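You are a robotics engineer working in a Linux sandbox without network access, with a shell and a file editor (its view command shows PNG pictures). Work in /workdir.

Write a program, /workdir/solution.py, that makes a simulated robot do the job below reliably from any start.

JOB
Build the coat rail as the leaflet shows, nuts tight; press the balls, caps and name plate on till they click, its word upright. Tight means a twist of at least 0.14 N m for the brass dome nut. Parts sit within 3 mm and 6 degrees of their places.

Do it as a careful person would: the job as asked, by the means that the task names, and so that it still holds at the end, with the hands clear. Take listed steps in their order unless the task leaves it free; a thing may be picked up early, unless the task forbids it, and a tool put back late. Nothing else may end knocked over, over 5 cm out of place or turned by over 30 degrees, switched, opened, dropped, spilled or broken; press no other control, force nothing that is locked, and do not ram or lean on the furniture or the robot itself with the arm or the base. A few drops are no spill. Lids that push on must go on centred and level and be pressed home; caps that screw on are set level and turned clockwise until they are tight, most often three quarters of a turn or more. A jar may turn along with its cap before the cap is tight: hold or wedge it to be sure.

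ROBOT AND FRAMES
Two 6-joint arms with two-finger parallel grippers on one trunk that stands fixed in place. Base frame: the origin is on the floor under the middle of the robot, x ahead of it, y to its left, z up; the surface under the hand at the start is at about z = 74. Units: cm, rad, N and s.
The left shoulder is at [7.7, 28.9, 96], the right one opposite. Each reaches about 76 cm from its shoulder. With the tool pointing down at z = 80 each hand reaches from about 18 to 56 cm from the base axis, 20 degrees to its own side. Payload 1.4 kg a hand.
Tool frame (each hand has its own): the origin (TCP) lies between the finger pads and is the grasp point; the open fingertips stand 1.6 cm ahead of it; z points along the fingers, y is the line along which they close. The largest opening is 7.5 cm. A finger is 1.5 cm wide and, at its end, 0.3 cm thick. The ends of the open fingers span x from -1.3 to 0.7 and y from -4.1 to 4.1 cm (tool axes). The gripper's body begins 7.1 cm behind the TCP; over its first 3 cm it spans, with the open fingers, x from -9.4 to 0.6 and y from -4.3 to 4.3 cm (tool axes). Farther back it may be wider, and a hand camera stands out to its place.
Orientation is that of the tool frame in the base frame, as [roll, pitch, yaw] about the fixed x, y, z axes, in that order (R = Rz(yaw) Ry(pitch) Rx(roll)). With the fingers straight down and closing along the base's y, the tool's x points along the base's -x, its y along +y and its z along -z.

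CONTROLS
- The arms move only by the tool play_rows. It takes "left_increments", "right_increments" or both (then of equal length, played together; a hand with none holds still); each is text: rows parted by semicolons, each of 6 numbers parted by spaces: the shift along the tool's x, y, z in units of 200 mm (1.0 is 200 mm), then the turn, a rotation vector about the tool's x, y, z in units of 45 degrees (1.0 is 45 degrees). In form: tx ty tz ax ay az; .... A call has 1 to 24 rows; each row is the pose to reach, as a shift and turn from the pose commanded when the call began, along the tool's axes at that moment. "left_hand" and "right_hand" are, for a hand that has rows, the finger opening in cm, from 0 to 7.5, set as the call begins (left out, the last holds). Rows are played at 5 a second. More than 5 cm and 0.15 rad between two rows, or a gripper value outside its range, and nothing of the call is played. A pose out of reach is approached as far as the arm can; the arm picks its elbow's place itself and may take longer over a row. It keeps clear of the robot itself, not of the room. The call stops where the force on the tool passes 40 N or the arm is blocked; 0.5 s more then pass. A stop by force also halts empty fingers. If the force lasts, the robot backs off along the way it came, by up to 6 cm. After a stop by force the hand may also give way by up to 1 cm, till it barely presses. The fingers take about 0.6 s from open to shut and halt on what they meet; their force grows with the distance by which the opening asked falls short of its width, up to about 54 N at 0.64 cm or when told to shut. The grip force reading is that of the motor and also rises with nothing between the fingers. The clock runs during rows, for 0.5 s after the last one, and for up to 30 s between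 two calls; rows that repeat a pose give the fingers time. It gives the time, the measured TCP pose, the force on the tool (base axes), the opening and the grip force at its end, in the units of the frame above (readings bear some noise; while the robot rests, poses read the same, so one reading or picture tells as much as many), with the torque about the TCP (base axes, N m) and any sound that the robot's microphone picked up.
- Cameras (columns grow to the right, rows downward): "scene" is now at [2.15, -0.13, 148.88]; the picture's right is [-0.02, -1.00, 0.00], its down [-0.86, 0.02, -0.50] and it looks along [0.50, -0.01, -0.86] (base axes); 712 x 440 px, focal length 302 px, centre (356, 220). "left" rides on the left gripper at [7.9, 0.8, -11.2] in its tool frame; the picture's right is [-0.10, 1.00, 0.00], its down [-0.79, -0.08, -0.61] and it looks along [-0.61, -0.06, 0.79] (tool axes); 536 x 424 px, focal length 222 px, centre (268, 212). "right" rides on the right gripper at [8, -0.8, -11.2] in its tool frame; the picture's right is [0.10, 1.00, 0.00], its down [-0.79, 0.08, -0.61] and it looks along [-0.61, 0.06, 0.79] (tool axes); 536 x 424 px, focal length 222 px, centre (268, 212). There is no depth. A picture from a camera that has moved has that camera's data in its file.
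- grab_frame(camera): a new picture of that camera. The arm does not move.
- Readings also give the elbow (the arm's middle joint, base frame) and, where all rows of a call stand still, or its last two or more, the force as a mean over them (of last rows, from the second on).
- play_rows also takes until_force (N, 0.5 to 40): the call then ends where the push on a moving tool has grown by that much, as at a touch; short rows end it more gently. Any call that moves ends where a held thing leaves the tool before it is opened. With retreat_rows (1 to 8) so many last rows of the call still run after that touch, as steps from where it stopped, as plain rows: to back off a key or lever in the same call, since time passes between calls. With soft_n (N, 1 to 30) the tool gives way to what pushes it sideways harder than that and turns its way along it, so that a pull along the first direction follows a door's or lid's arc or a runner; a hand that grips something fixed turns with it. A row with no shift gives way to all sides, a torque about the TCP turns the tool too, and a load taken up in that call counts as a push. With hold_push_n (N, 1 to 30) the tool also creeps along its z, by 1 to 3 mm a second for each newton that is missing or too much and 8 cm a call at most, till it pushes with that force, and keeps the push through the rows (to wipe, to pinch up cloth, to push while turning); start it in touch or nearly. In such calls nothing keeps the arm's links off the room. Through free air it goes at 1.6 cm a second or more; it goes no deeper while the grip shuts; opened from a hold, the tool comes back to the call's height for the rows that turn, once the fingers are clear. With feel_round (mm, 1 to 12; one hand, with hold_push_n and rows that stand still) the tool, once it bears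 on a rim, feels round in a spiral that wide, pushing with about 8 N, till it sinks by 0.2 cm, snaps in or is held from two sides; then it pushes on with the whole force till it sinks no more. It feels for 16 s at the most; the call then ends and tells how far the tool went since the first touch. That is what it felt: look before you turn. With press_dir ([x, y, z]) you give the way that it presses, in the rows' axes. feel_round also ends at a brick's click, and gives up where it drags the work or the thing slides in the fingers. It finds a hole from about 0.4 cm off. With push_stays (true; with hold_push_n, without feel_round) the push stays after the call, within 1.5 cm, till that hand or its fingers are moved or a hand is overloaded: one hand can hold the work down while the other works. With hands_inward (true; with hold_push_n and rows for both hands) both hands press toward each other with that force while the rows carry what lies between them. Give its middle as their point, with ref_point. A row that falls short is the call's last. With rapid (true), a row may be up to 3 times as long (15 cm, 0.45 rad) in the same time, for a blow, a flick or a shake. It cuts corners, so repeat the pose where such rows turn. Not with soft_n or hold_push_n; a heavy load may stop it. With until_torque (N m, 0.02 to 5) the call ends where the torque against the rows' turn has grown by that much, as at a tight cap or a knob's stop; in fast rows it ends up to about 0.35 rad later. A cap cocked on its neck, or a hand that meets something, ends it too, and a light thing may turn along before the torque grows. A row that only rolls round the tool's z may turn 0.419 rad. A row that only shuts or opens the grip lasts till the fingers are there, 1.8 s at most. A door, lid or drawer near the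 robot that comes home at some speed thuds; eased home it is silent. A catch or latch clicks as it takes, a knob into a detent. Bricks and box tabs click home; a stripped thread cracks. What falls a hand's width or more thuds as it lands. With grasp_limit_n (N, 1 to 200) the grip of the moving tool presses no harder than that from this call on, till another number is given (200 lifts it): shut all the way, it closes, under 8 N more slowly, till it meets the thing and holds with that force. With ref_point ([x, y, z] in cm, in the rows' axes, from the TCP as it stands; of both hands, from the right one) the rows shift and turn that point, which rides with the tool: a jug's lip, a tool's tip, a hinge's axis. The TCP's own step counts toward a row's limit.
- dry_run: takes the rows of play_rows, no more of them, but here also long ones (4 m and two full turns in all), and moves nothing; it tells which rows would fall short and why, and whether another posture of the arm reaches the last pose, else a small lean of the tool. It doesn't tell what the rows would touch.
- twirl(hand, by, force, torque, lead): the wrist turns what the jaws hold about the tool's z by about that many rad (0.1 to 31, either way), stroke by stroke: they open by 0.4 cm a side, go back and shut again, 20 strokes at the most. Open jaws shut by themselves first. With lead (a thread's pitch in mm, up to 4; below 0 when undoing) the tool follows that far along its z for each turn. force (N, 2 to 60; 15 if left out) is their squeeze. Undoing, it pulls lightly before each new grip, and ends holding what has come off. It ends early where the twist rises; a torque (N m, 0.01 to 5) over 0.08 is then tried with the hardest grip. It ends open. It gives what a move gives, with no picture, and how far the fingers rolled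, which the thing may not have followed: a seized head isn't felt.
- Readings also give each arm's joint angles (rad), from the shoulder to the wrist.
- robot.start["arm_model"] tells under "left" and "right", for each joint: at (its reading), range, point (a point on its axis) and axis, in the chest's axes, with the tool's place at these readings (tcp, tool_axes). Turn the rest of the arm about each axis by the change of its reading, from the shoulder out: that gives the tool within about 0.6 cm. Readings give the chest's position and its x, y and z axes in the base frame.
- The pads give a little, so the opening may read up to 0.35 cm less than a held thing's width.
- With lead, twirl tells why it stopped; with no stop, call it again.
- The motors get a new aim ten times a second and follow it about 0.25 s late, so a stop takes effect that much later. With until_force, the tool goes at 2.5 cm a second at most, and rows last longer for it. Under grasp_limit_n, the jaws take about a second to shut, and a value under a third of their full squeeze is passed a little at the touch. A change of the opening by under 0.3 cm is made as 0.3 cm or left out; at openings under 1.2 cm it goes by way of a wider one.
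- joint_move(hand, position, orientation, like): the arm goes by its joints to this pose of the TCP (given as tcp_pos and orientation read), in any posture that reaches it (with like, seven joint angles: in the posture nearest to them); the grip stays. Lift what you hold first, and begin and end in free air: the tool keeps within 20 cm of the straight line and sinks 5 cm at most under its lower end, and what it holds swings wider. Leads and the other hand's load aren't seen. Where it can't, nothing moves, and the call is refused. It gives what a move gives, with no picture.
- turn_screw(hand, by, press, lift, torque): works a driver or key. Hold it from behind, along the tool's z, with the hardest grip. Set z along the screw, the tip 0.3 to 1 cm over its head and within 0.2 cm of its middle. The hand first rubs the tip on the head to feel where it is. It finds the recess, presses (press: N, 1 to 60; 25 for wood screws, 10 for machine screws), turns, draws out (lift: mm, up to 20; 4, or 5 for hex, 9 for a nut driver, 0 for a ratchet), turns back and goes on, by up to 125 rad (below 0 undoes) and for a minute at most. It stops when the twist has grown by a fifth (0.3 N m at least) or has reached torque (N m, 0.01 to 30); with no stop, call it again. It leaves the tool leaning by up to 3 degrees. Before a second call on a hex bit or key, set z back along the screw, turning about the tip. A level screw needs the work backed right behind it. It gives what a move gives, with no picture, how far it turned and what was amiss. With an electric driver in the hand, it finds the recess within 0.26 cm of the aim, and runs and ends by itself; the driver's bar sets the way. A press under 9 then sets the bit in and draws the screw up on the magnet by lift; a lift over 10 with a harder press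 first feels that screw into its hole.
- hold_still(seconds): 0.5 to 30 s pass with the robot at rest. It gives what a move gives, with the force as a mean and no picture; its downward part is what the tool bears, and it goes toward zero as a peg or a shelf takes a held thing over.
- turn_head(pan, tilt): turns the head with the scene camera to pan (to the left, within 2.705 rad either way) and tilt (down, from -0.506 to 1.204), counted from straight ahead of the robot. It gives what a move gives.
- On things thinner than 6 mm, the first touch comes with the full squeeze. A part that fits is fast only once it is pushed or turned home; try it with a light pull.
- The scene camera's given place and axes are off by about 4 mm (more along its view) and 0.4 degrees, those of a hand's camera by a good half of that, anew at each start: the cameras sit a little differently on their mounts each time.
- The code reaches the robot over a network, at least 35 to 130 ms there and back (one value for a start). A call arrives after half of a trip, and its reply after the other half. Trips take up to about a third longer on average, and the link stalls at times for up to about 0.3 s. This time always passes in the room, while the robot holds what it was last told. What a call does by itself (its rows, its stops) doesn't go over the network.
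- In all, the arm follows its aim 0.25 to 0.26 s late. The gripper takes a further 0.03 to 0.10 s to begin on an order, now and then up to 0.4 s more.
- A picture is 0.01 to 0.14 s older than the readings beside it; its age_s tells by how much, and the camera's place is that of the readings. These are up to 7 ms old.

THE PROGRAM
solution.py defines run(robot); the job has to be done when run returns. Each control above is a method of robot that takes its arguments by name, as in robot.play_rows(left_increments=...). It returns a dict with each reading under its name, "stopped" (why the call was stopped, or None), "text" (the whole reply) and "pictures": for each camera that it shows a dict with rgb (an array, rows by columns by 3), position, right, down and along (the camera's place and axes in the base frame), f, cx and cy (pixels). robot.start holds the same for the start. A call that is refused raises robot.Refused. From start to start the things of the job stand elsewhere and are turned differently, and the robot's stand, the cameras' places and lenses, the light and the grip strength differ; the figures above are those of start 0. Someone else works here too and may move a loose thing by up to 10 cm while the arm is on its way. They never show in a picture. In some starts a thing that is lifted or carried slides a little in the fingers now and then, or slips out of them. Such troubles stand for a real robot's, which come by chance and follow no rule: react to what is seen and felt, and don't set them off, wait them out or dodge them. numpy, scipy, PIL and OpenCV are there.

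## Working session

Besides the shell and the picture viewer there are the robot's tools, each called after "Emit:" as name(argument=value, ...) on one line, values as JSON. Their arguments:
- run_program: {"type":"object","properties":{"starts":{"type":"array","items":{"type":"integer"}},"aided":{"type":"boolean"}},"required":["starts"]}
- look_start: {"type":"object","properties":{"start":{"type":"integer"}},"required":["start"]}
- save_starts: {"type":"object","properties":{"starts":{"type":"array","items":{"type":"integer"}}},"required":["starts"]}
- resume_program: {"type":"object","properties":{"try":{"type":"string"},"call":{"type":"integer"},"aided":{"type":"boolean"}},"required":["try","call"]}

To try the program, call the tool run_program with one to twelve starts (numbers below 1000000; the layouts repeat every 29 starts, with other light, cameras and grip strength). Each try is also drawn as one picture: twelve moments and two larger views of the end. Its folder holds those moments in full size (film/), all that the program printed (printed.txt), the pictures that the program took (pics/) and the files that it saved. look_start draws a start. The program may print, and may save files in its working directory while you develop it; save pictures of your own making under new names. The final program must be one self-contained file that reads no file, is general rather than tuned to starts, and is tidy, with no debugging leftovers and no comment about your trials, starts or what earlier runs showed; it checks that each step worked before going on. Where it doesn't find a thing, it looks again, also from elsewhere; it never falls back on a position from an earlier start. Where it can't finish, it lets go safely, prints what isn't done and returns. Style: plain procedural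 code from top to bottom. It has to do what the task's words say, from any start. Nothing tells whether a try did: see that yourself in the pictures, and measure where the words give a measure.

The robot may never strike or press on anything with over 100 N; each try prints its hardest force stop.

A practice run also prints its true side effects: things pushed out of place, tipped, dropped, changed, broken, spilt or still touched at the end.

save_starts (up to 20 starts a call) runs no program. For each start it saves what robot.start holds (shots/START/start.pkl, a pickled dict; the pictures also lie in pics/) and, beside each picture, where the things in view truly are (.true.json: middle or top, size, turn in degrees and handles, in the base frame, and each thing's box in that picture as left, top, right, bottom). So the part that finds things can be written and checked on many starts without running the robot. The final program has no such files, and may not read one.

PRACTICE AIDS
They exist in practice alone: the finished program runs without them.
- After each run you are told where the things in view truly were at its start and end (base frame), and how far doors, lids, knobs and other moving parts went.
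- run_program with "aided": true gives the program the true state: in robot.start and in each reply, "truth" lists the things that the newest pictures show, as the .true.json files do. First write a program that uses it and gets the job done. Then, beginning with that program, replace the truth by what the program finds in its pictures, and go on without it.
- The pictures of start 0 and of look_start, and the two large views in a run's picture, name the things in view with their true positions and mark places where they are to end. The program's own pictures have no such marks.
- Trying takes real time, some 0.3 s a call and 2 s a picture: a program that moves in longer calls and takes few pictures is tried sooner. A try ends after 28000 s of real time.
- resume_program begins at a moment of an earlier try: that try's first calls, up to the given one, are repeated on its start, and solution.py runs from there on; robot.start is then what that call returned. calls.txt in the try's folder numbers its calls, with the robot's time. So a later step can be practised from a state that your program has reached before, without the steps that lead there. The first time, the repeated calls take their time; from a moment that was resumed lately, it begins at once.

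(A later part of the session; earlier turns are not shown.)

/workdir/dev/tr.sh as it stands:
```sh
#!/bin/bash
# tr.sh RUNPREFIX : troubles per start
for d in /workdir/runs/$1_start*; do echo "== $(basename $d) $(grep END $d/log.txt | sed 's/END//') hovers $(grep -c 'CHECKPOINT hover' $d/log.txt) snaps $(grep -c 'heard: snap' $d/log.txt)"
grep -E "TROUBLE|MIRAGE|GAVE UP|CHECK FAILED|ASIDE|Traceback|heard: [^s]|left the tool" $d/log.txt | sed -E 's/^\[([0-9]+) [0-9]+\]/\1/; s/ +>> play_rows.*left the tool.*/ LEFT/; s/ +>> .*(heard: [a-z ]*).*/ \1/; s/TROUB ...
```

Emit:
run_program(starts=[299,328,560,9,67,125,154,531,300,10], aided=true)

```text
start 299: the program ran to its end; ended at 945 s after 613 calls; force stops 0; side effects: none; picture: runs/050_start299/film.png
truly, at the start (base frame, cm): red back plate middle [48.0, 10.5, 75.7], turned -90.0 degrees; swan neck hook middle [57.6, 38.1, 77.3], turned -90.0 degrees; yellow back plate middle [48.0, 24.5, 75.7], turned -90.0 degrees; swan neck hook middle [79.7, 41.4, 77.3], turned 12.0 degrees; green back plate middle [48.0, 3.5, 75.7], turned -90.0 degrees; swan neck hook middle [73.5, 42.2, 77.3], turned 16.0 degrees; blue back plate middle [48.0, 17.5, 75.7], turned -90.0 degrees; swan neck hook middle [62.2, 49.4, 77.3], turned 71.0 degrees; brass dome nut middle [41.8, -15.6, 74.9], turned -138.0 degrees; white ball middle [43.5, -6.9, 75.0], turned -169.0 degrees; brass dome nut middle [66.2, -28.8, 75.7], turned -125.0 degrees; white ball middle [47.3, -3.8, 75.0], turned 89.0 degrees; brass dome nut middle [75.1, -31.7, 74.9], turned 73.0 degrees; white ball middle [52.8, -10.3, 75.0], turned -160.0 degrees; brass dome nut middle [40.7, 0.5, 74.9], turned -44.0 degrees; white ball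 middle [51.0, -26.1, 75.9], turned -138.0 degrees
truly, at the end (base frame, cm): red back plate middle [64.7, 24.4, 76.8], turned -90.0 degrees; swan neck hook middle [63.2, 24.5, 80.3], turned -90.0 degrees; yellow back plate middle [64.7, 16.5, 76.8], turned -91.0 degrees; swan neck hook middle [63.2, 3.5, 80.3], turned -90.0 degrees; green back plate middle [64.7, 3.5, 76.8], turned -90.0 degrees; swan neck hook middle [63.2, 16.4, 80.3], turned -90.0 degrees; blue back plate middle [64.7, -4.5, 76.8], turned -90.0 degrees; swan neck hook middle [63.2, -4.5, 80.3], turned -90.0 degrees; brass dome nut middle [41.8, -15.6, 74.9], turned -138.0 degrees; white ball middle [43.5, -6.9, 75.0], turned -169.0 degrees; brass dome nut middle [66.2, -28.8, 75.7], turned -125.0 degrees; white ball middle [47.3, -3.8, 75.0], turned 89.0 degrees; brass dome nut middle [75.1, -31.7, 74.9], turned 73.0 degrees; white ball middle [52.8, -10.3, 75.0], turned -160.0 degrees; brass dome nut middle [40.7, 0.5, 74.9], turned -44.0 degrees; white ball middle [51.0, -26.1, 75.9], turned -138.0 degrees
The coat rail is built.

start 328: the program ran to its end; ended at 1181 s after 890 calls; force stops 0; side effects: none; picture: runs/050_start328/film.png
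truly, at the start (base frame, cm): red back plate middle [48.0, 10.5, 75.7], turned -90.0 degrees; swan neck hook middle [57.6, 38.1, 77.3], turned -90.0 degrees; yellow back plate middle [48.0, 24.5, 75.7], turned -90.0 degrees; swan neck hook middle [79.7, 41.4, 77.3], turned 12.0 degrees; green back plate middle [48.0, 3.5, 75.7], turned -90.0 degrees; swan neck hook middle [73.5, 42.2, 77.3], turned 16.0 degrees; blue back plate middle [48.0, 17.5, 75.7], turned -90.0 degrees; swan neck hook middle [62.2, 49.4, 77.3], turned 71.0 degrees; brass dome nut middle [41.8, -15.6, 74.9], turned -138.0 degrees; white ball middle [43.5, -6.9, 75.0], turned -169.0 degrees; brass dome nut middle [66.2, -28.8, 75.7], turned -125.0 degrees; white ball middle [47.3, -3.8, 75.0], turned 89.0 degrees; brass dome nut middle [75.1, -31.7, 74.9], turned 73.0 degrees; white ball middle [52.8, -10.3, 75.0], turned -160.0 degrees; brass dome nut middle [40.7, 0.5, 74.9], turned -44.0 degrees; white ball middle [51.0, -26.1, 75.9], turned -138.0 degrees
truly, at the end (base frame, cm): red back plate middle [64.6, 24.6, 76.8], turned -90.0 degrees; swan neck hook middle [63.2, 24.6, 80.3], turned -90.0 degrees; yellow back plate middle [64.7, 16.5, 76.8], turned -90.0 degrees; swan neck hook middle [63.2, 3.5, 80.3], turned -90.0 degrees; green back plate middle [64.7, 3.5, 76.8], turned -90.0 degrees; swan neck hook middle [63.2, 16.6, 80.3], turned -90.0 degrees; blue back plate middle [64.7, -4.4, 76.8], turned -91.0 degrees; swan neck hook middle [63.2, -4.5, 80.3], turned -90.0 degrees; brass dome nut middle [41.8, -15.6, 74.9], turned -138.0 degrees; white ball middle [43.5, -6.9, 75.0], turned -169.0 degrees; brass dome nut middle [66.2, -28.8, 75.7], turned -125.0 degrees; white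 ball middle [47.3, -3.8, 75.0], turned 89.0 degrees; brass dome nut middle [75.1, -31.7, 74.9], turned 73.0 degrees; white ball middle [52.8, -10.3, 75.0], turned -160.0 degrees; brass dome nut middle [40.7, 0.5, 74.9], turned -44.0 degrees; white ball middle [51.0, -26.1, 75.9], turned -138.0 degrees
The coat rail is built.

start 560: the program ran to its end; ended at 969 s after 650 calls; force stops 0; side effects: none; picture: runs/050_start560/film.png
truly, at the start (base frame, cm): red back plate middle [48.0, 10.5, 75.7], turned -90.0 degrees; swan neck hook middle [57.6, 38.1, 77.3], turned -90.0 degrees; yellow back plate middle [48.0, 24.5, 75.7], turned -90.0 degrees; swan neck hook middle [79.7, 41.4, 77.3], turned 12.0 degrees; green back plate middle [48.0, 3.5, 75.7], turned -90.0 degrees; swan neck hook middle [73.5, 42.2, 77.3], turned 16.0 degrees; blue back plate middle [48.0, 17.5, 75.7], turned -90.0 degrees; swan neck hook middle [62.2, 49.4, 77.3], turned 71.0 degrees; brass dome nut middle [41.8, -15.6, 74.9], turned -138.0 degrees; white ball middle [43.5, -6.9, 75.0], turned -169.0 degrees; brass dome nut middle [66.2, -28.8, 75.7], turned -125.0 degrees; white ball middle [47.3, -3.8, 75.0], turned 89.0 degrees; brass dome nut middle [75.1, -31.7, 74.9], turned 73.0 degrees; white ball middle [52.8, -10.3, 75.0], turned -160.0 degrees; brass dome nut middle [40.7, 0.5, 74.9], turned -44.0 degrees; white ball middle [51.0, -26.1, 75.9], turned -138.0 degrees
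truly, at the end (base frame, cm): red back plate middle [64.7, 24.5, 76.8], turned -90.0 degrees; swan neck hook middle [63.2, 24.5, 80.3], turned -90.0 degrees; yellow back plate middle [64.7, 16.4, 76.8], turned -90.0 degrees; swan neck hook middle [63.2, 3.5, 80.3], turned -89.0 degrees; green back plate middle [64.7, 3.5, 76.8], turned -91.0 degrees; swan neck hook middle [63.2, 16.5, 80.3], turned -90.0 degrees; blue back plate middle [64.7, -4.5, 76.8], turned -90.0 degrees; swan neck hook middle [63.2, -4.5, 80.3], turned -90.0 degrees; brass dome nut middle [41.8, -15.6, 74.9], turned -138.0 degrees; white ball middle [43.5, -6.9, 75.0], turned -169.0 degrees; brass dome nut middle [66.2, -28.8, 75.7], turned -125.0 degrees; white ball middle [47.3, -3.8, 75.0], turned 89.0 degrees; brass dome nut middle [75.1, -31.7, 74.9], turned 73.0 degrees; white ball middle [52.8, -10.3, 75.0], turned -160.0 degrees; brass dome nut middle [40.7, 0.5, 74.9], turned -44.0 degrees; white ball middle [51.0, -26.1, 75.9], turned -138.0 degrees
The coat rail is built.

start 9: the program ran to its end; ended at 1528 s after 992 calls; force stops 0; side effects: none; picture: runs/050_start9/film.png
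truly, at the start (base frame, cm): red back plate middle [48.0, 10.5, 75.7], turned -90.0 degrees; swan neck hook middle [57.6, 38.1, 77.3], turned -90.0 degrees; yellow back plate middle [48.0, 24.5, 75.7], turned -90.0 degrees; swan neck hook middle [79.7, 41.4, 77.3], turned 12.0 degrees; green back plate middle [48.0, 3.5, 75.7], turned -90.0 degrees; swan neck hook middle [73.5, 42.2, 77.3], turned 16.0 degrees; blue back plate middle [48.0, 17.5, 75.7], turned -90.0 degrees; swan neck hook middle [62.2, 49.4, 77.3], turned 71.0 degrees; brass dome nut middle [41.8, -15.6, 74.9], turned -138.0 degrees; white ball middle [43.5, -6.9, 75.0], turned -169.0 degrees; brass dome nut middle [66.2, -28.8, 75.7], turned -125.0 degrees; white ball middle [47.3, -3.8, 75.0], turned 89.0 degrees; brass dome nut middle [75.1, -31.7, 74.9], turned 73.0 degrees; white ball middle [52.8, -10.3, 75.0], turned -160.0 degrees; brass dome nut middle [40.7, 0.5, 74.9], turned -44.0 degrees; white ball middle [51.0, -26.1, 75.9], turned -138.0 degrees
truly, at the end (base frame, cm): red back plate middle [64.7, 24.6, 76.8], turned -90.0 degrees; swan neck hook middle [63.2, -4.5, 80.3], turned -89.0 degrees; yellow back plate middle [64.7, 16.5, 76.8], turned -90.0 degrees; swan neck hook middle [63.2, 16.5, 80.3], turned -90.0 degrees; green back plate middle [64.7, 3.5, 76.8], turned -90.0 degrees; swan neck hook middle [63.2, 24.6, 80.3], turned -90.0 degrees; blue back plate middle [64.7, -4.5, 76.8], turned -91.0 degrees; swan neck hook middle [63.2, 3.5, 80.3], turned -90.0 degrees; brass dome nut middle [41.8, -15.6, 74.9], turned -138.0 degrees; white ball middle [43.5, -6.9, 75.0], turned -169.0 degrees; brass dome nut middle [66.2, -28.8, 75.7], turned -125.0 degrees; white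 ball middle [47.3, -3.8, 75.0], turned 89.0 degrees; brass dome nut middle [75.1, -31.7, 74.9], turned 73.0 degrees; white ball middle [52.8, -10.3, 75.0], turned -160.0 degrees; brass dome nut middle [40.7, 0.5, 74.9], turned -44.0 degrees; white ball middle [51.0, -26.1, 75.9], turned -138.0 degrees
The coat rail is built.

start 67: the program ran to its end; ended at 1017 s after 689 calls; force stops 0; side effects: none; picture: runs/050_start67/film.png
truly, at the start (base frame, cm): red back plate middle [48.0, 10.5, 75.7], turned -90.0 degrees; swan neck hook middle [57.6, 38.1, 77.3], turned -90.0 degrees; yellow back plate middle [48.0, 24.5, 75.7], turned -90.0 degrees; swan neck hook middle [79.7, 41.4, 77.3], turned 12.0 degrees; green back plate middle [48.0, 3.5, 75.7], turned -90.0 degrees; swan neck hook middle [73.5, 42.2, 77.3], turned 16.0 degrees; blue back plate middle [48.0, 17.5, 75.7], turned -90.0 degrees; swan neck hook middle [62.2, 49.4, 77.3], turned 71.0 degrees; brass dome nut middle [41.8, -15.6, 74.9], turned -138.0 degrees; white ball middle [43.5, -6.9, 75.0], turned -169.0 degrees; brass dome nut middle [66.2, -28.8, 75.7], turned -125.0 degrees; white ball middle [47.3, -3.8, 75.0], turned 89.0 degrees; brass dome nut middle [75.1, -31.7, 74.9], turned 73.0 degrees; white ball middle [52.8, -10.3, 75.0], turned -160.0 degrees; brass dome nut middle [40.7, 0.5, 74.9], turned -44.0 degrees; white ball middle [51.0, -26.1, 75.9], turned -138.0 degrees
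truly, at the end (base frame, cm): red back plate middle [64.7, 24.5, 76.8], turned -91.0 degrees; swan neck hook middle [63.2, 24.5, 80.3], turned -90.0 degrees; yellow back plate middle [64.7, 16.5, 76.8], turned -90.0 degrees; swan neck hook middle [63.2, -4.5, 80.3], turned -90.0 degrees; green back plate middle [64.7, 3.5, 76.8], turned -90.0 degrees; swan neck hook middle [63.2, 16.5, 80.3], turned -90.0 degrees; blue back plate middle [64.7, -4.5, 76.8], turned -92.0 degrees; swan neck hook middle [63.2, 3.5, 80.3], turned -90.0 degrees; brass dome nut middle [41.8, -15.6, 74.9], turned -138.0 degrees; white ball middle [43.5, -6.9, 75.0], turned -169.0 degrees; brass dome nut middle [66.2, -28.8, 75.7], turned -125.0 degrees; white ball middle [47.3, -3.8, 75.0], turned 89.0 degrees; brass dome nut middle [75.1, -31.7, 74.9], turned 73.0 degrees; white ball middle [52.8, -10.3, 75.0], turned -160.0 degrees; brass dome nut middle [40.7, 0.5, 74.9], turned -44.0 degrees; white ball middle [51.0, -26.1, 75.9], turned -138.0 degrees
The coat rail is built.

start 125: the program ran to its end; ended at 984 s after 663 calls; force stops 0; side effects: none; picture: runs/050_start125/film.png
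truly, at the start (base frame, cm): red back plate middle [48.0, 10.5, 75.7], turned -90.0 degrees; swan neck hook middle [57.6, 38.1, 77.3], turned -90.0 degrees; yellow back plate middle [48.0, 24.5, 75.7], turned -90.0 degrees; swan neck hook middle [79.7, 41.4, 77.3], turned 12.0 degrees; green back plate middle [48.0, 3.5, 75.7], turned -90.0 degrees; swan neck hook middle [73.5, 42.2, 77.3], turned 16.0 degrees; blue back plate middle [48.0, 17.5, 75.7], turned -90.0 degrees; swan neck hook middle [62.2, 49.4, 77.3], turned 71.0 degrees; brass dome nut middle [41.8, -15.6, 74.9], turned -138.0 degrees; white ball middle [43.5, -6.9, 75.0], turned -169.0 degrees; brass dome nut middle [66.2, -28.8, 75.7], turned -125.0 degrees; white ball middle [47.3, -3.8, 75.0], turned 89.0 degrees; brass dome nut middle [75.1, -31.7, 74.9], turned 73.0 degrees; white ball middle [52.8, -10.3, 75.0], turned -160.0 degrees; brass dome nut middle [40.7, 0.5, 74.9], turned -44.0 degrees; white ball middle [51.0, -26.1, 75.9], turned -138.0 degrees
truly, at the end (base frame, cm): red back plate middle [64.7, 24.5, 76.8], turned -90.0 degrees; swan neck hook middle [63.2, 24.5, 80.3], turned -90.0 degrees; yellow back plate middle [64.7, 16.5, 76.8], turned -90.0 degrees; swan neck hook middle [63.2, 3.4, 80.3], turned -90.0 degrees; green back plate middle [64.7, 3.4, 76.8], turned -90.0 degrees; swan neck hook middle [63.2, 16.5, 80.3], turned -90.0 degrees; blue back plate middle [64.7, -4.5, 76.8], turned -90.0 degrees; swan neck hook middle [63.2, -4.5, 80.3], turned -90.0 degrees; brass dome nut middle [41.8, -15.6, 74.9], turned -138.0 degrees; white ball middle [43.5, -6.9, 75.0], turned -169.0 degrees; brass dome nut middle [66.2, -28.8, 75.7], turned -125.0 degrees; white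 ball middle [47.3, -3.8, 75.0], turned 89.0 degrees; brass dome nut middle [75.1, -31.7, 74.9], turned 73.0 degrees; white ball middle [52.8, -10.3, 75.0], turned -160.0 degrees; brass dome nut middle [40.7, 0.5, 74.9], turned -44.0 degrees; white ball middle [51.0, -26.1, 75.9], turned -138.0 degrees
The coat rail is built.

start 154: the program ran to its end; ended at 867 s after 607 calls; force stops 0; side effects: none; picture: runs/050_start154/film.png
truly, at the start (base frame, cm): red back plate middle [48.0, 10.5, 75.7], turned -90.0 degrees; swan neck hook middle [57.6, 38.1, 77.3], turned -90.0 degrees; yellow back plate middle [48.0, 24.5, 75.7], turned -90.0 degrees; swan neck hook middle [79.7, 41.4, 77.3], turned 12.0 degrees; green back plate middle [48.0, 3.5, 75.7], turned -90.0 degrees; swan neck hook middle [73.5, 42.2, 77.3], turned 16.0 degrees; blue back plate middle [48.0, 17.5, 75.7], turned -90.0 degrees; swan neck hook middle [62.2, 49.4, 77.3], turned 71.0 degrees; brass dome nut middle [41.8, -15.6, 74.9], turned -138.0 degrees; white ball middle [43.5, -6.9, 75.0], turned -169.0 degrees; brass dome nut middle [66.2, -28.8, 75.7], turned -125.0 degrees; white ball middle [47.3, -3.8, 75.0], turned 89.0 degrees; white ball middle [52.8, -10.3, 75.0], turned -160.0 degrees; brass dome nut middle [40.7, 0.5, 74.9], turned -44.0 degrees; white ball middle [51.0, -26.1, 75.9], turned -138.0 degrees; copper cover cap middle [58.3, -34.6, 76.3], turned -86.0 degrees
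truly, at the end (base frame, cm): red back plate middle [64.7, 24.5, 76.8], turned -90.0 degrees; swan neck hook middle [63.2, 24.5, 80.3], turned -90.0 degrees; yellow back plate middle [64.7, 16.4, 76.8], turned -90.0 degrees; swan neck hook middle [63.2, 3.5, 80.3], turned -90.0 degrees; green back plate middle [64.7, 3.4, 76.8], turned -90.0 degrees; swan neck hook middle [63.2, 16.4, 80.3], turned -90.0 degrees; blue back plate middle [64.7, -4.5, 76.8], turned -90.0 degrees; swan neck hook middle [63.2, -4.5, 80.3], turned -90.0 degrees; brass dome nut middle [41.8, -15.6, 74.9], turned -138.0 degrees; white ball middle [43.5, -6.9, 75.0], turned -169.0 degrees; brass dome nut middle [66.2, -28.8, 75.7], turned -125.0 degrees; white ball middle [47.3, -3.8, 75.0], turned 89.0 degrees; brass dome nut middle [75.1, -31.7, 74.9], turned 73.0 degrees; white ball middle [52.8, -10.3, 75.0], turned -160.0 degrees; brass dome nut middle [40.7, 0.5, 74.9], turned -44.0 degrees; white ball middle [51.0, -26.1, 75.9], turned -138.0 degrees
The coat rail is built.

start 531: the program ran to its end; ended at 1027 s after 660 calls; force stops 0; side effects: none; picture: runs/050_start531/film.png
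truly, at the start (base frame, cm): red back plate middle [48.0, 10.5, 75.7], turned -90.0 degrees; swan neck hook middle [57.6, 38.1, 77.3], turned -90.0 degrees; yellow back plate middle [48.0, 24.5, 75.7], turned -90.0 degrees; swan neck hook middle [79.7, 41.4, 77.3], turned 12.0 degrees; green back plate middle [48.0, 3.5, 75.7], turned -90.0 degrees; swan neck hook middle [73.5, 42.2, 77.3], turned 16.0 degrees; blue back plate middle [48.0, 17.5, 75.7], turned -90.0 degrees; swan neck hook middle [62.2, 49.4, 77.3], turned 71.0 degrees; brass dome nut middle [41.8, -15.6, 74.9], turned -138.0 degrees; white ball middle [43.5, -6.9, 75.0], turned -169.0 degrees; brass dome nut middle [66.2, -28.8, 75.7], turned -125.0 degrees; white ball middle [47.3, -3.8, 75.0], turned 89.0 degrees; brass dome nut middle [75.1, -31.7, 74.9], turned 73.0 degrees; white ball middle [52.8, -10.3, 75.0], turned -160.0 degrees; brass dome nut middle [40.7, 0.5, 74.9], turned -44.0 degrees; white ball middle [51.0, -26.1, 75.9], turned -138.0 degrees
truly, at the end (base frame, cm): red back plate middle [64.7, 24.5, 76.8], turned -91.0 degrees; swan neck hook middle [63.2, 24.5, 80.3], turned -90.0 degrees; yellow back plate middle [64.7, 16.5, 76.8], turned -89.0 degrees; swan neck hook middle [63.2, 16.5, 80.3], turned -90.0 degrees; green back plate middle [64.7, 3.5, 76.8], turned -90.0 degrees; swan neck hook middle [63.2, 3.5, 80.3], turned -90.0 degrees; blue back plate middle [64.7, -4.5, 76.8], turned -90.0 degrees; swan neck hook middle [63.2, -4.5, 80.3], turned -91.0 degrees; brass dome nut middle [41.8, -15.6, 74.9], turned -138.0 degrees; white ball middle [43.5, -6.9, 75.0], turned -169.0 degrees; brass dome nut middle [66.2, -28.8, 75.7], turned -125.0 degrees; white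 ball middle [47.3, -3.8, 75.0], turned 89.0 degrees; brass dome nut middle [75.1, -31.7, 74.9], turned 73.0 degrees; white ball middle [52.8, -10.3, 75.0], turned -160.0 degrees; brass dome nut middle [40.7, 0.5, 74.9], turned -44.0 degrees; white ball middle [51.0, -26.1, 75.9], turned -138.0 degrees
The coat rail is built.

start 300: the program ran to its end; ended at 897 s after 625 calls; force stops 0; side effects: none; picture: runs/050_start300/film.png
truly, at the start (base frame, cm): red back plate middle [42.7, 15.9, 75.7], turned -91.0 degrees; swan neck hook middle [80.1, 47.1, 77.3], turned -48.0 degrees; yellow back plate middle [42.9, 29.9, 75.7], turned -91.0 degrees; swan neck hook middle [38.8, 45.2, 77.3], turned 123.0 degrees; green back plate middle [42.6, 8.9, 75.7], turned -91.0 degrees; swan neck hook middle [55.1, 56.6, 77.3], turned 38.0 degrees; blue back plate middle [42.8, 22.9, 75.7], turned -91.0 degrees; brass dome nut middle [53.6, -21.9, 75.7], turned -54.0 degrees; white ball middle [40.2, 2.6, 75.1], turned 165.0 degrees; brass dome nut middle [70.2, -22.1, 74.9], turned -1.0 degrees; white ball middle [61.2, -30.0, 75.9], turned 12.0 degrees; brass dome nut middle [45.1, -10.3, 74.9], turned -163.0 degrees; white ball middle [47.7, 4.9, 75.2], turned -146.0 degrees; brass dome nut middle [42.4, -33.2, 74.9], turned 87.0 degrees; white ball middle [44.9, 8.8, 76.9], turned -45.0 degrees; copper cover cap middle [57.1, -27.3, 76.3], turned -91.0 degrees
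truly, at the end (base frame, cm): red back plate middle [59.7, 29.5, 76.8], turned -90.0 degrees; swan neck hook middle [58.2, 29.5, 80.3], turned -91.0 degrees; yellow back plate middle [59.7, 21.4, 76.8], turned -90.0 degrees; swan neck hook middle [58.2, 21.4, 80.3], turned -90.0 degrees; green back plate middle [59.7, 8.5, 76.8], turned -91.0 degrees; swan neck hook middle [58.2, 8.5, 80.3], turned -90.0 degrees; blue back plate middle [59.7, 0.5, 76.8], turned -91.0 degrees; swan neck hook middle [58.2, 0.4, 80.3], turned -90.0 degrees; brass dome nut middle [53.6, -21.9, 75.7], turned -54.0 degrees; white ball middle [40.2, 2.6, 75.1], turned 165.0 degrees; brass dome nut middle [70.2, -22.1, 74.9], turned -1.0 degrees; white ball middle [61.2, -30.0, 75.9], turned 12.0 degrees; brass dome nut middle [45.1, -10.3, 74.9], turned -163.0 degrees; white ball middle [47.7, 5.0, 75.2], turned -147.0 degrees; brass dome nut middle [42.4, -33.2, 74.9], turned 87.0 degrees; white ball middle [50.1, 46.0, 75.0], turned -25.0 degrees
The coat rail is built.

start 10: the program ran to its end; ended at 924 s after 633 calls; force stops 0; side effects: none; picture: runs/050_start10/film.png
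truly, at the start (base frame, cm): red back plate middle [42.7, 15.9, 75.7], turned -91.0 degrees; swan neck hook middle [80.1, 47.1, 77.3], turned -48.0 degrees; yellow back plate middle [42.9, 29.9, 75.7], turned -91.0 degrees; swan neck hook middle [38.8, 45.2, 77.3], turned 123.0 degrees; green back plate middle [42.6, 8.9, 75.7], turned -91.0 degrees; swan neck hook middle [55.1, 56.6, 77.3], turned 38.0 degrees; blue back plate middle [42.8, 22.9, 75.7], turned -91.0 degrees; swan neck hook middle [42.1, 53.9, 77.3], turned 105.0 degrees; brass dome nut middle [53.6, -21.9, 75.7], turned -54.0 degrees; white ball middle [40.2, 2.6, 75.1], turned 165.0 degrees; brass dome nut middle [70.2, -22.1, 74.9], turned -1.0 degrees; white ball middle [61.2, -30.0, 75.9], turned 12.0 degrees; brass dome nut middle [45.1, -10.3, 74.9], turned -163.0 degrees; white ball middle [47.7, 4.9, 75.2], turned -146.0 degrees; brass dome nut middle [42.4, -33.2, 74.9], turned 87.0 degrees; white ball middle [44.9, 8.8, 76.9], turned -45.0 degrees
truly, at the end (base frame, cm): red back plate middle [59.6, 29.5, 76.8], turned -90.0 degrees; swan neck hook middle [58.2, 29.5, 80.3], turned -90.0 degrees; yellow back plate middle [59.7, 21.5, 76.8], turned -90.0 degrees; swan neck hook middle [58.2, 21.4, 80.3], turned -90.0 degrees; green back plate middle [59.7, 8.5, 76.8], turned -90.0 degrees; swan neck hook middle [58.2, 8.5, 80.3], turned -91.0 degrees; blue back plate middle [59.7, 0.5, 76.8], turned -90.0 degrees; swan neck hook middle [58.2, 0.5, 80.3], turned -90.0 degrees; brass dome nut middle [53.6, -21.9, 75.7], turned -54.0 degrees; white ball middle [40.2, 2.6, 75.1], turned 165.0 degrees; brass dome nut middle [70.2, -22.1, 74.9], turned -1.0 degrees; white ball middle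 [61.2, -30.0, 75.9], turned 12.0 degrees; brass dome nut middle [45.1, -10.3, 74.9], turned -163.0 degrees; white ball middle [47.7, 5.0, 75.2], turned -147.0 degrees; brass dome nut middle [42.4, -33.2, 74.9], turned 87.0 degrees; white ball middle [43.3, 64.1, 75.0], turned 24.0 degrees
The coat rail is built.
```

```bash
cd /workdir/dev; cat build.sh; ./tr.sh 050 2>&1 | head -60; wc -l m*.py; cat z2.py
```

```text
#!/bin/bash
# build.sh main.py : dev build with harness
cd /workdir/dev; cat m[0-9]*.py d_head.py $1 > /workdir/solution.py; cat m[0-9]*.py d_head.py > lib.py
== 050_start10 [633 924]  cpu 114 real 1220 hovers 8 snaps 0
191 ASIDE ball [44.801 8.719 77.053];
== 050_start125 [663 984]  cpu 116 real 1275 hovers 8 snaps 0
212 LEFT;212 the arm was stopped on its way ;
== 050_start154 [607 866]  cpu 89 real 1095 hovers 8 snaps 0

== 050_start299 [613 945]  cpu 113 real 1182 hovers 8 snaps 0
545 the hook has slipped ;
== 050_start300 [625 897]  cpu 117 real 1148 hovers 8 snaps 0
184 ASIDE ball [44.873 8.729 76.97 ];
== 050_start328 [890 1181]  cpu 98 real 1643 hovers 11 snaps 0
779 the hook does not sit in its place ;
== 050_start531 [660 1027]  cpu 147 real 1311 hovers 8 snaps 0
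378 MIRAGE a hook is not where it was seen;
== 050_start560 [650 969]  cpu 106 real 1270 hovers 8 snaps 0

== 050_start67 [689 1017]  cpu 126 real 1302 hovers 8 snaps 0
481 the hook has slipped ;
== 050_start9 [992 1528]  cpu 213 real 2040 hovers 10 snaps 0
90 LEFT;90 the arm was stopped on its way ;145 LEFT;145 the arm was stopped on its way ;188 ASIDE hook [57.459 38.099 77. ];230 LEFT;230 the arm was stopped on its way ;261 the fingers missed a plate ;735 LEFT;735 the arm was stopped on its way ;
   334 m1_base.py
    86 m1b_shapes.py
    70 m2_vision.py
   152 m3_calib.py
    61 m4_colour.py
   113 m5_fit.py
   221 m6_scene.py
   251 m7_space.py
   193 m8_examine.py
   324 m90_plan.py
   303 m91_handle.py
   253 m92_seat.py
   121 m93_run.py
  2482 total


def run(robot):
    harness(robot, run_job)
```

```bash
cd /workdir; grep -n -i -E "stopped|LEFT|missed|does not sit|slipped|ASIDE" runs/050_start9/log.txt | head -40; echo; sed -n '/^7[6-8][0-9] /p' runs/050_start328/log.txt | cut -c1-220 | head -40
```

```text
1:[67 99] bundle 268 [(13, np.float64(-0.05)), (14, np.float64(0.09)), (82, np.float64(0.01))] [37 15 14 13 15 48 44 48 39 43 15 30 35 30 21  9 40  3  6 34 16 40 15 41 13 61 17 35 20 11 20] 0.260 {'left': array([ 0.003,  0.005,  0.003, -0.003, -0.002,  0.036, -0.061, -0.209,  0.221, -0.002, -0.002, -0.   , -0.028,  0.023,  0.041, -0.002, -0.002]), 'right': array([-0.009, -0.002,  0.003,  0.01 , -0.01 , -0.075, -0.221,  0.175,  0.211, -0.002,  0.   , -0.001,  0.065, -0.052, -0.056,  0.002,  0.002])} [-0.391  0.084  0.306  0.007  0.001  0.   ]
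2:[67 99] greys {'scene': array([113.441, 120.5  , 124.483]), 'left': array([109.794, 113.5  , 116.109]), 'right': array([ 96.723,  99.5  , 101.285])}
5:[75 137] examine left red [48.147 10.444 75.7  ] -> [48.011 10.51  75.725] tilt 0 yaw 0 [0.58  0.652 0.317]
9:[75 137] plan left direct 0.162 4.860 yaw 0 pitch 30 [3.36]
15:[90 155]    >> play_rows {} ['stopped in row 8 (left hand): the held thing left the tool; the commanded pose is now the measured one']
16:[90 158] TROUBLE the arm was stopped on its way 
20:[108 204] examine left red [57.525 17.836 74.8  ] -> [57.223 17.479 75.614] tilt 21 yaw 8 [0.18  0.327 0.649]
23:[108 204] plan left staged 6.413 4.860 yaw 6 pitch 30 [3.36]
34:[130 235] examine left red [48.  48.  74.2] -> [47.859 48.024 74.195] tilt 0 yaw -0 [0.689 0.728 0.698]
37:[130 235] plan left direct 2.676 4.860 yaw -0 pitch 30 [3.36]
43:[145 257]    >> play_rows {} ['stopped in row 12 (left hand): the held thing left the tool; the commanded pose is now the measured one']
44:[145 261] TROUBLE the arm was stopped on its way 
48:[161 300] examine left red [62.691 35.419 74.2  ] -> [62.554 35.288 74.132] tilt 0 yaw 2 [0.614 0.469 0.616]
50:[161 300] SWEEP left plate [62.554 35.288 74.132] [5.796 1.553 0.   ] 0 yaw -52 pitch 24 [0.755 0.599 0.268] 74.250
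53:[174 359] examine left red [62.689 35.419 74.2  ] -> [62.558 35.385 74.087] tilt 0 yaw 3 [0.508 0.23  0.652]
55:[174 359] SWEEP left plate [62.558 35.385 74.087] [-8.  0.  0.] 0 yaw -89 pitch 3 [0.921 0.012 0.39 ] 74.250
58:[188 411] examine left red [54.759 35.063 74.2  ] -> [54.773 35.144 74.167] tilt 0 yaw 1 [0.659 0.582 0.692]
60:[188 411] ASIDE hook [57.459 38.099 77.   ]
61:[194 422] examine left hook [57.459 38.099 77.   ] -> [57.565 38.231 76.931] tilt 0 yaw 0 [0.523 0.559 0.5  ]
63:[194 422] plan left staged 3.719 2.700 yaw 0 pitch 20 [1.2]
74:[216 451] examine left red [54.773 35.144 74.167] -> [54.822 35.105 74.145] tilt 0 yaw 1 [0.702 0.748 0.675]
77:[216 451] plan left direct 2.905 4.860 yaw 1 pitch 40 [3.36]
83:[230 469]    >> play_rows {} ['stopped in row 6 (left hand): the held thing left the tool; the commanded pose is now the measured one']
84:[230 471] TROUBLE the arm was stopped on its way 
88:[246 507] examine left red [58.426 35.822 74.2  ] -> [58.333 35.839 74.182] tilt 0 yaw -5 [0.588 0.722 0.751]
91:[246 507] plan left direct 3.535 4.860 yaw -5 pitch 30 [3.36]
96:[261 528] TROUBLE the fingers missed a plate 
100:[276 565] examine left red [58.426 35.822 74.2  ] -> [58.319 35.764 74.166] tilt 0 yaw -5 [0.786 0.744 0.568]
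103:[276 565] plan left direct 3.712 4.210 yaw -5 pitch 30 [3.36]
135:[329 642] examine left yellow [47.822 24.45  75.7  ] -> [47.948 24.406 75.704] tilt 0 yaw 0 [0.707 0.613 0.594]
138:[329 642] plan left direct 0.663 4.860 yaw 0 pitch 30 [3.36]
170:[381 724] examine left green [48.061  3.426 75.7  ] -> [48.028  3.414 75.631] tilt 0 yaw -0 [0.626 0.581 0.585]
173:[381 724] plan left direct 1.749 4.860 yaw -0 pitch 40 [3.36]
205:[435 801] examine left blue [47.946 17.493 75.7  ] -> [47.981 17.385 75.682] tilt 0 yaw -0 [0.699 0.63  0.576]
242:[495 896] examine left hook [73.351 42.209 77.   ] -> [73.411 42.23  76.862] tilt 0 yaw 106 [0.452 0.528 0.567]
245:[495 896] plan left staged 4.375 2.700 yaw 16 pitch 60 [1.2]
256:[518 930] examine left hook [56. 41. 77.] -> [56.47  41.104 76.929] tilt 0 yaw 59 [0.53  0.528 0.573]
259:[518 930] plan left direct 0.162 3.300 yaw 59 pitch 30 [1.8]
290:[571 1007] examine left hook [79.531 41.529 77.   ] -> [79.664 41.446 76.749] tilt 0 yaw 102 [0.583 0.634 0.609]
293:[571 1007] plan left staged 6.964 2.700 yaw 12 pitch 70 [1.2]
```

```bash
cd /workdir/dev; ./build.sh z2.py; python strip.py; wc final.py
```

```text
unused globals []
undefined set() lines 2430 longest 125
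  2430  15471 116906 final.py
```

```bash
cd /workdir; cp dev/final.py solution.py; python -c "import solution; print('ok')"; grep -n "pop\|snapped" solution.py; grep -n -B12 -A12 "does not sit" runs/050_start328/log.txt | cut -c1-230
```

```text
ok
278:        options.pop(hand + "_hand", None)
279:        # A part snaps or clicks as it goes home, and pops as it comes loose again.
280:        for sound in re.findall(r"\b(snap|click|pop)", W.reply["text"]):
281:            W.snapped = sound != "pop"
329:    # Whether the part of the present step has gone on, whether it snapped, and where it was last lost.
330:    W.fast, W.snapped, W.lost = False, False, None
1968:    if within(tool(hand)[:3, 3], W.rail, JIG) and (W.snapped or is_fast()):
2187:        if not W.snapped and np.linalg.norm((tool(hand) @ W.held.in_hand - seat)[:2, 3]) > 0.8 and heights[-1] < 0.6:
2189:        if W.snapped or heights[-1] < SEATS[kind][3] or (kind == "cap" and heights[-1] < np.median(heights[:-1] or 0) - 0.2):
2214:        if W.snapped or height_over(seat) < height - 0.11:
2220:    """Presses a ball, a cap or the name plate home, ever harder.  Returns whether it snapped in."""
2227:        if W.snapped or force(hand)[2] > 32 or np.linalg.norm(force(hand)) > 37 or height_over(seat) < -1.2:
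2233:    if not W.snapped:
2235:    if W.snapped or not pressed:
2236:        return W.snapped
2299:    for _ in range(3 if W.fast or W.snapped else 1):
2307:    W.fast = W.snapped = False
2314:    return W.snapped if part.kind in ("ball", "cap", "name") else in_place and (W.fast or part.kind != "nut")
2395:    W.fast, W.snapped, W.mirages, W.lost = False, False, [], W.rail[:3, 3]
500-[762 1019] CHECKPOINT hover hook 3 call 762 cpu 92 real 1407
501-[763 1020]    lower 0.200 [-0.039  0.047  1.276] [ 0.8  0.  -0.4]
502-[764 1021]    lower 0.400 [-0.111  0.101  1.064] [-0.9 -1.1 -0.9]
503-[765 1022]    lower 0.600 [-0.071  0.08   0.824] [-1.6 -0.6 -0.2]
504-[766 1023]    lower 0.800 [-0.065  0.167  0.629] [ 0.7 -0.5 -1.4]
505-[767 1023]    lower 1.000 [-0.046  0.15   0.479] [-0.4  0.3  0. ]
506-[768 1024]    lower 1.200 [-0.025  0.1    0.322] [0.  0.3 1.2]
507-[769 1025]    lower 1.400 [0.027 0.01  0.247] [-1.8  0.4  5.2]
508-[769 1025]    tap 0 0.25 [0.027 0.01  0.247] F [-1.8  0.4  5.2] T [ 0.01  0.09 -0.06] gap 1.680
509-[779 1041]    rail [ 0.139  0.111 -0.084] -0.008 [0.539 0.174 0.105] [ 4.368  1.047 -2.388]
510-[779 1041] check hook 3 [-0.03  -0.043  1.205] [ 0.005 -0.207  0.006] [0.383 0.201 0.316]
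511-[779 1041]       truth [62.5, -4.4, 80.8] err [ 0.11  0.01 -0.14] yaw -90.000 tilt 13
512:[779 1041] TROUBLE the hook does not sit in its place 
513-[786 1052]    rail [ 0.182 -0.013 -0.172] -0.004 [0.234 0.347 0.357] [-0.027 -0.395  2.346]
514-[786 1052] check hook 3 [-0.114  0.042  1.09 ] [ 0.    -0.203 -0.   ] [0.27  0.371 0.404]
515-[786 1052]       truth [62.5, -4.4, 80.8] err [ 0.12 -0.02 -0.37] yaw -90.000 tilt 13
516-[794 1068] examine right hook [62.62  -4.416 80.427] -> [62.551 -4.344 80.549] tilt 12 yaw 0 [0.408 0.525 0.419]
517-[794 1068]       truth [62.5, -4.4, 80.8] err [ 0.05  0.06 -0.25] yaw -90.000 tilt 13
518-[794 1068]  hook [62.551 -4.344 80.549]
519-[794 1068] plan right staged 3.354 3.300 yaw 0 pitch 52 [1.8]
520-[796 1073]    over [-0.056  0.083 -0.147] 0.628
521-[800 1077]    down [ 0.027  0.07  -0.076] [-1.5 -1.5 -0.2]
522-[801 1078]    shut 1.680 1.800
523-[803 1080]    pull [-0.115 -0.128  0.266] [ 1.8  1.1 -2.1]
524-[804 1081]    pull [-0.105 -0.112  1.163] [ 0.9  0.6 -1.5]
```

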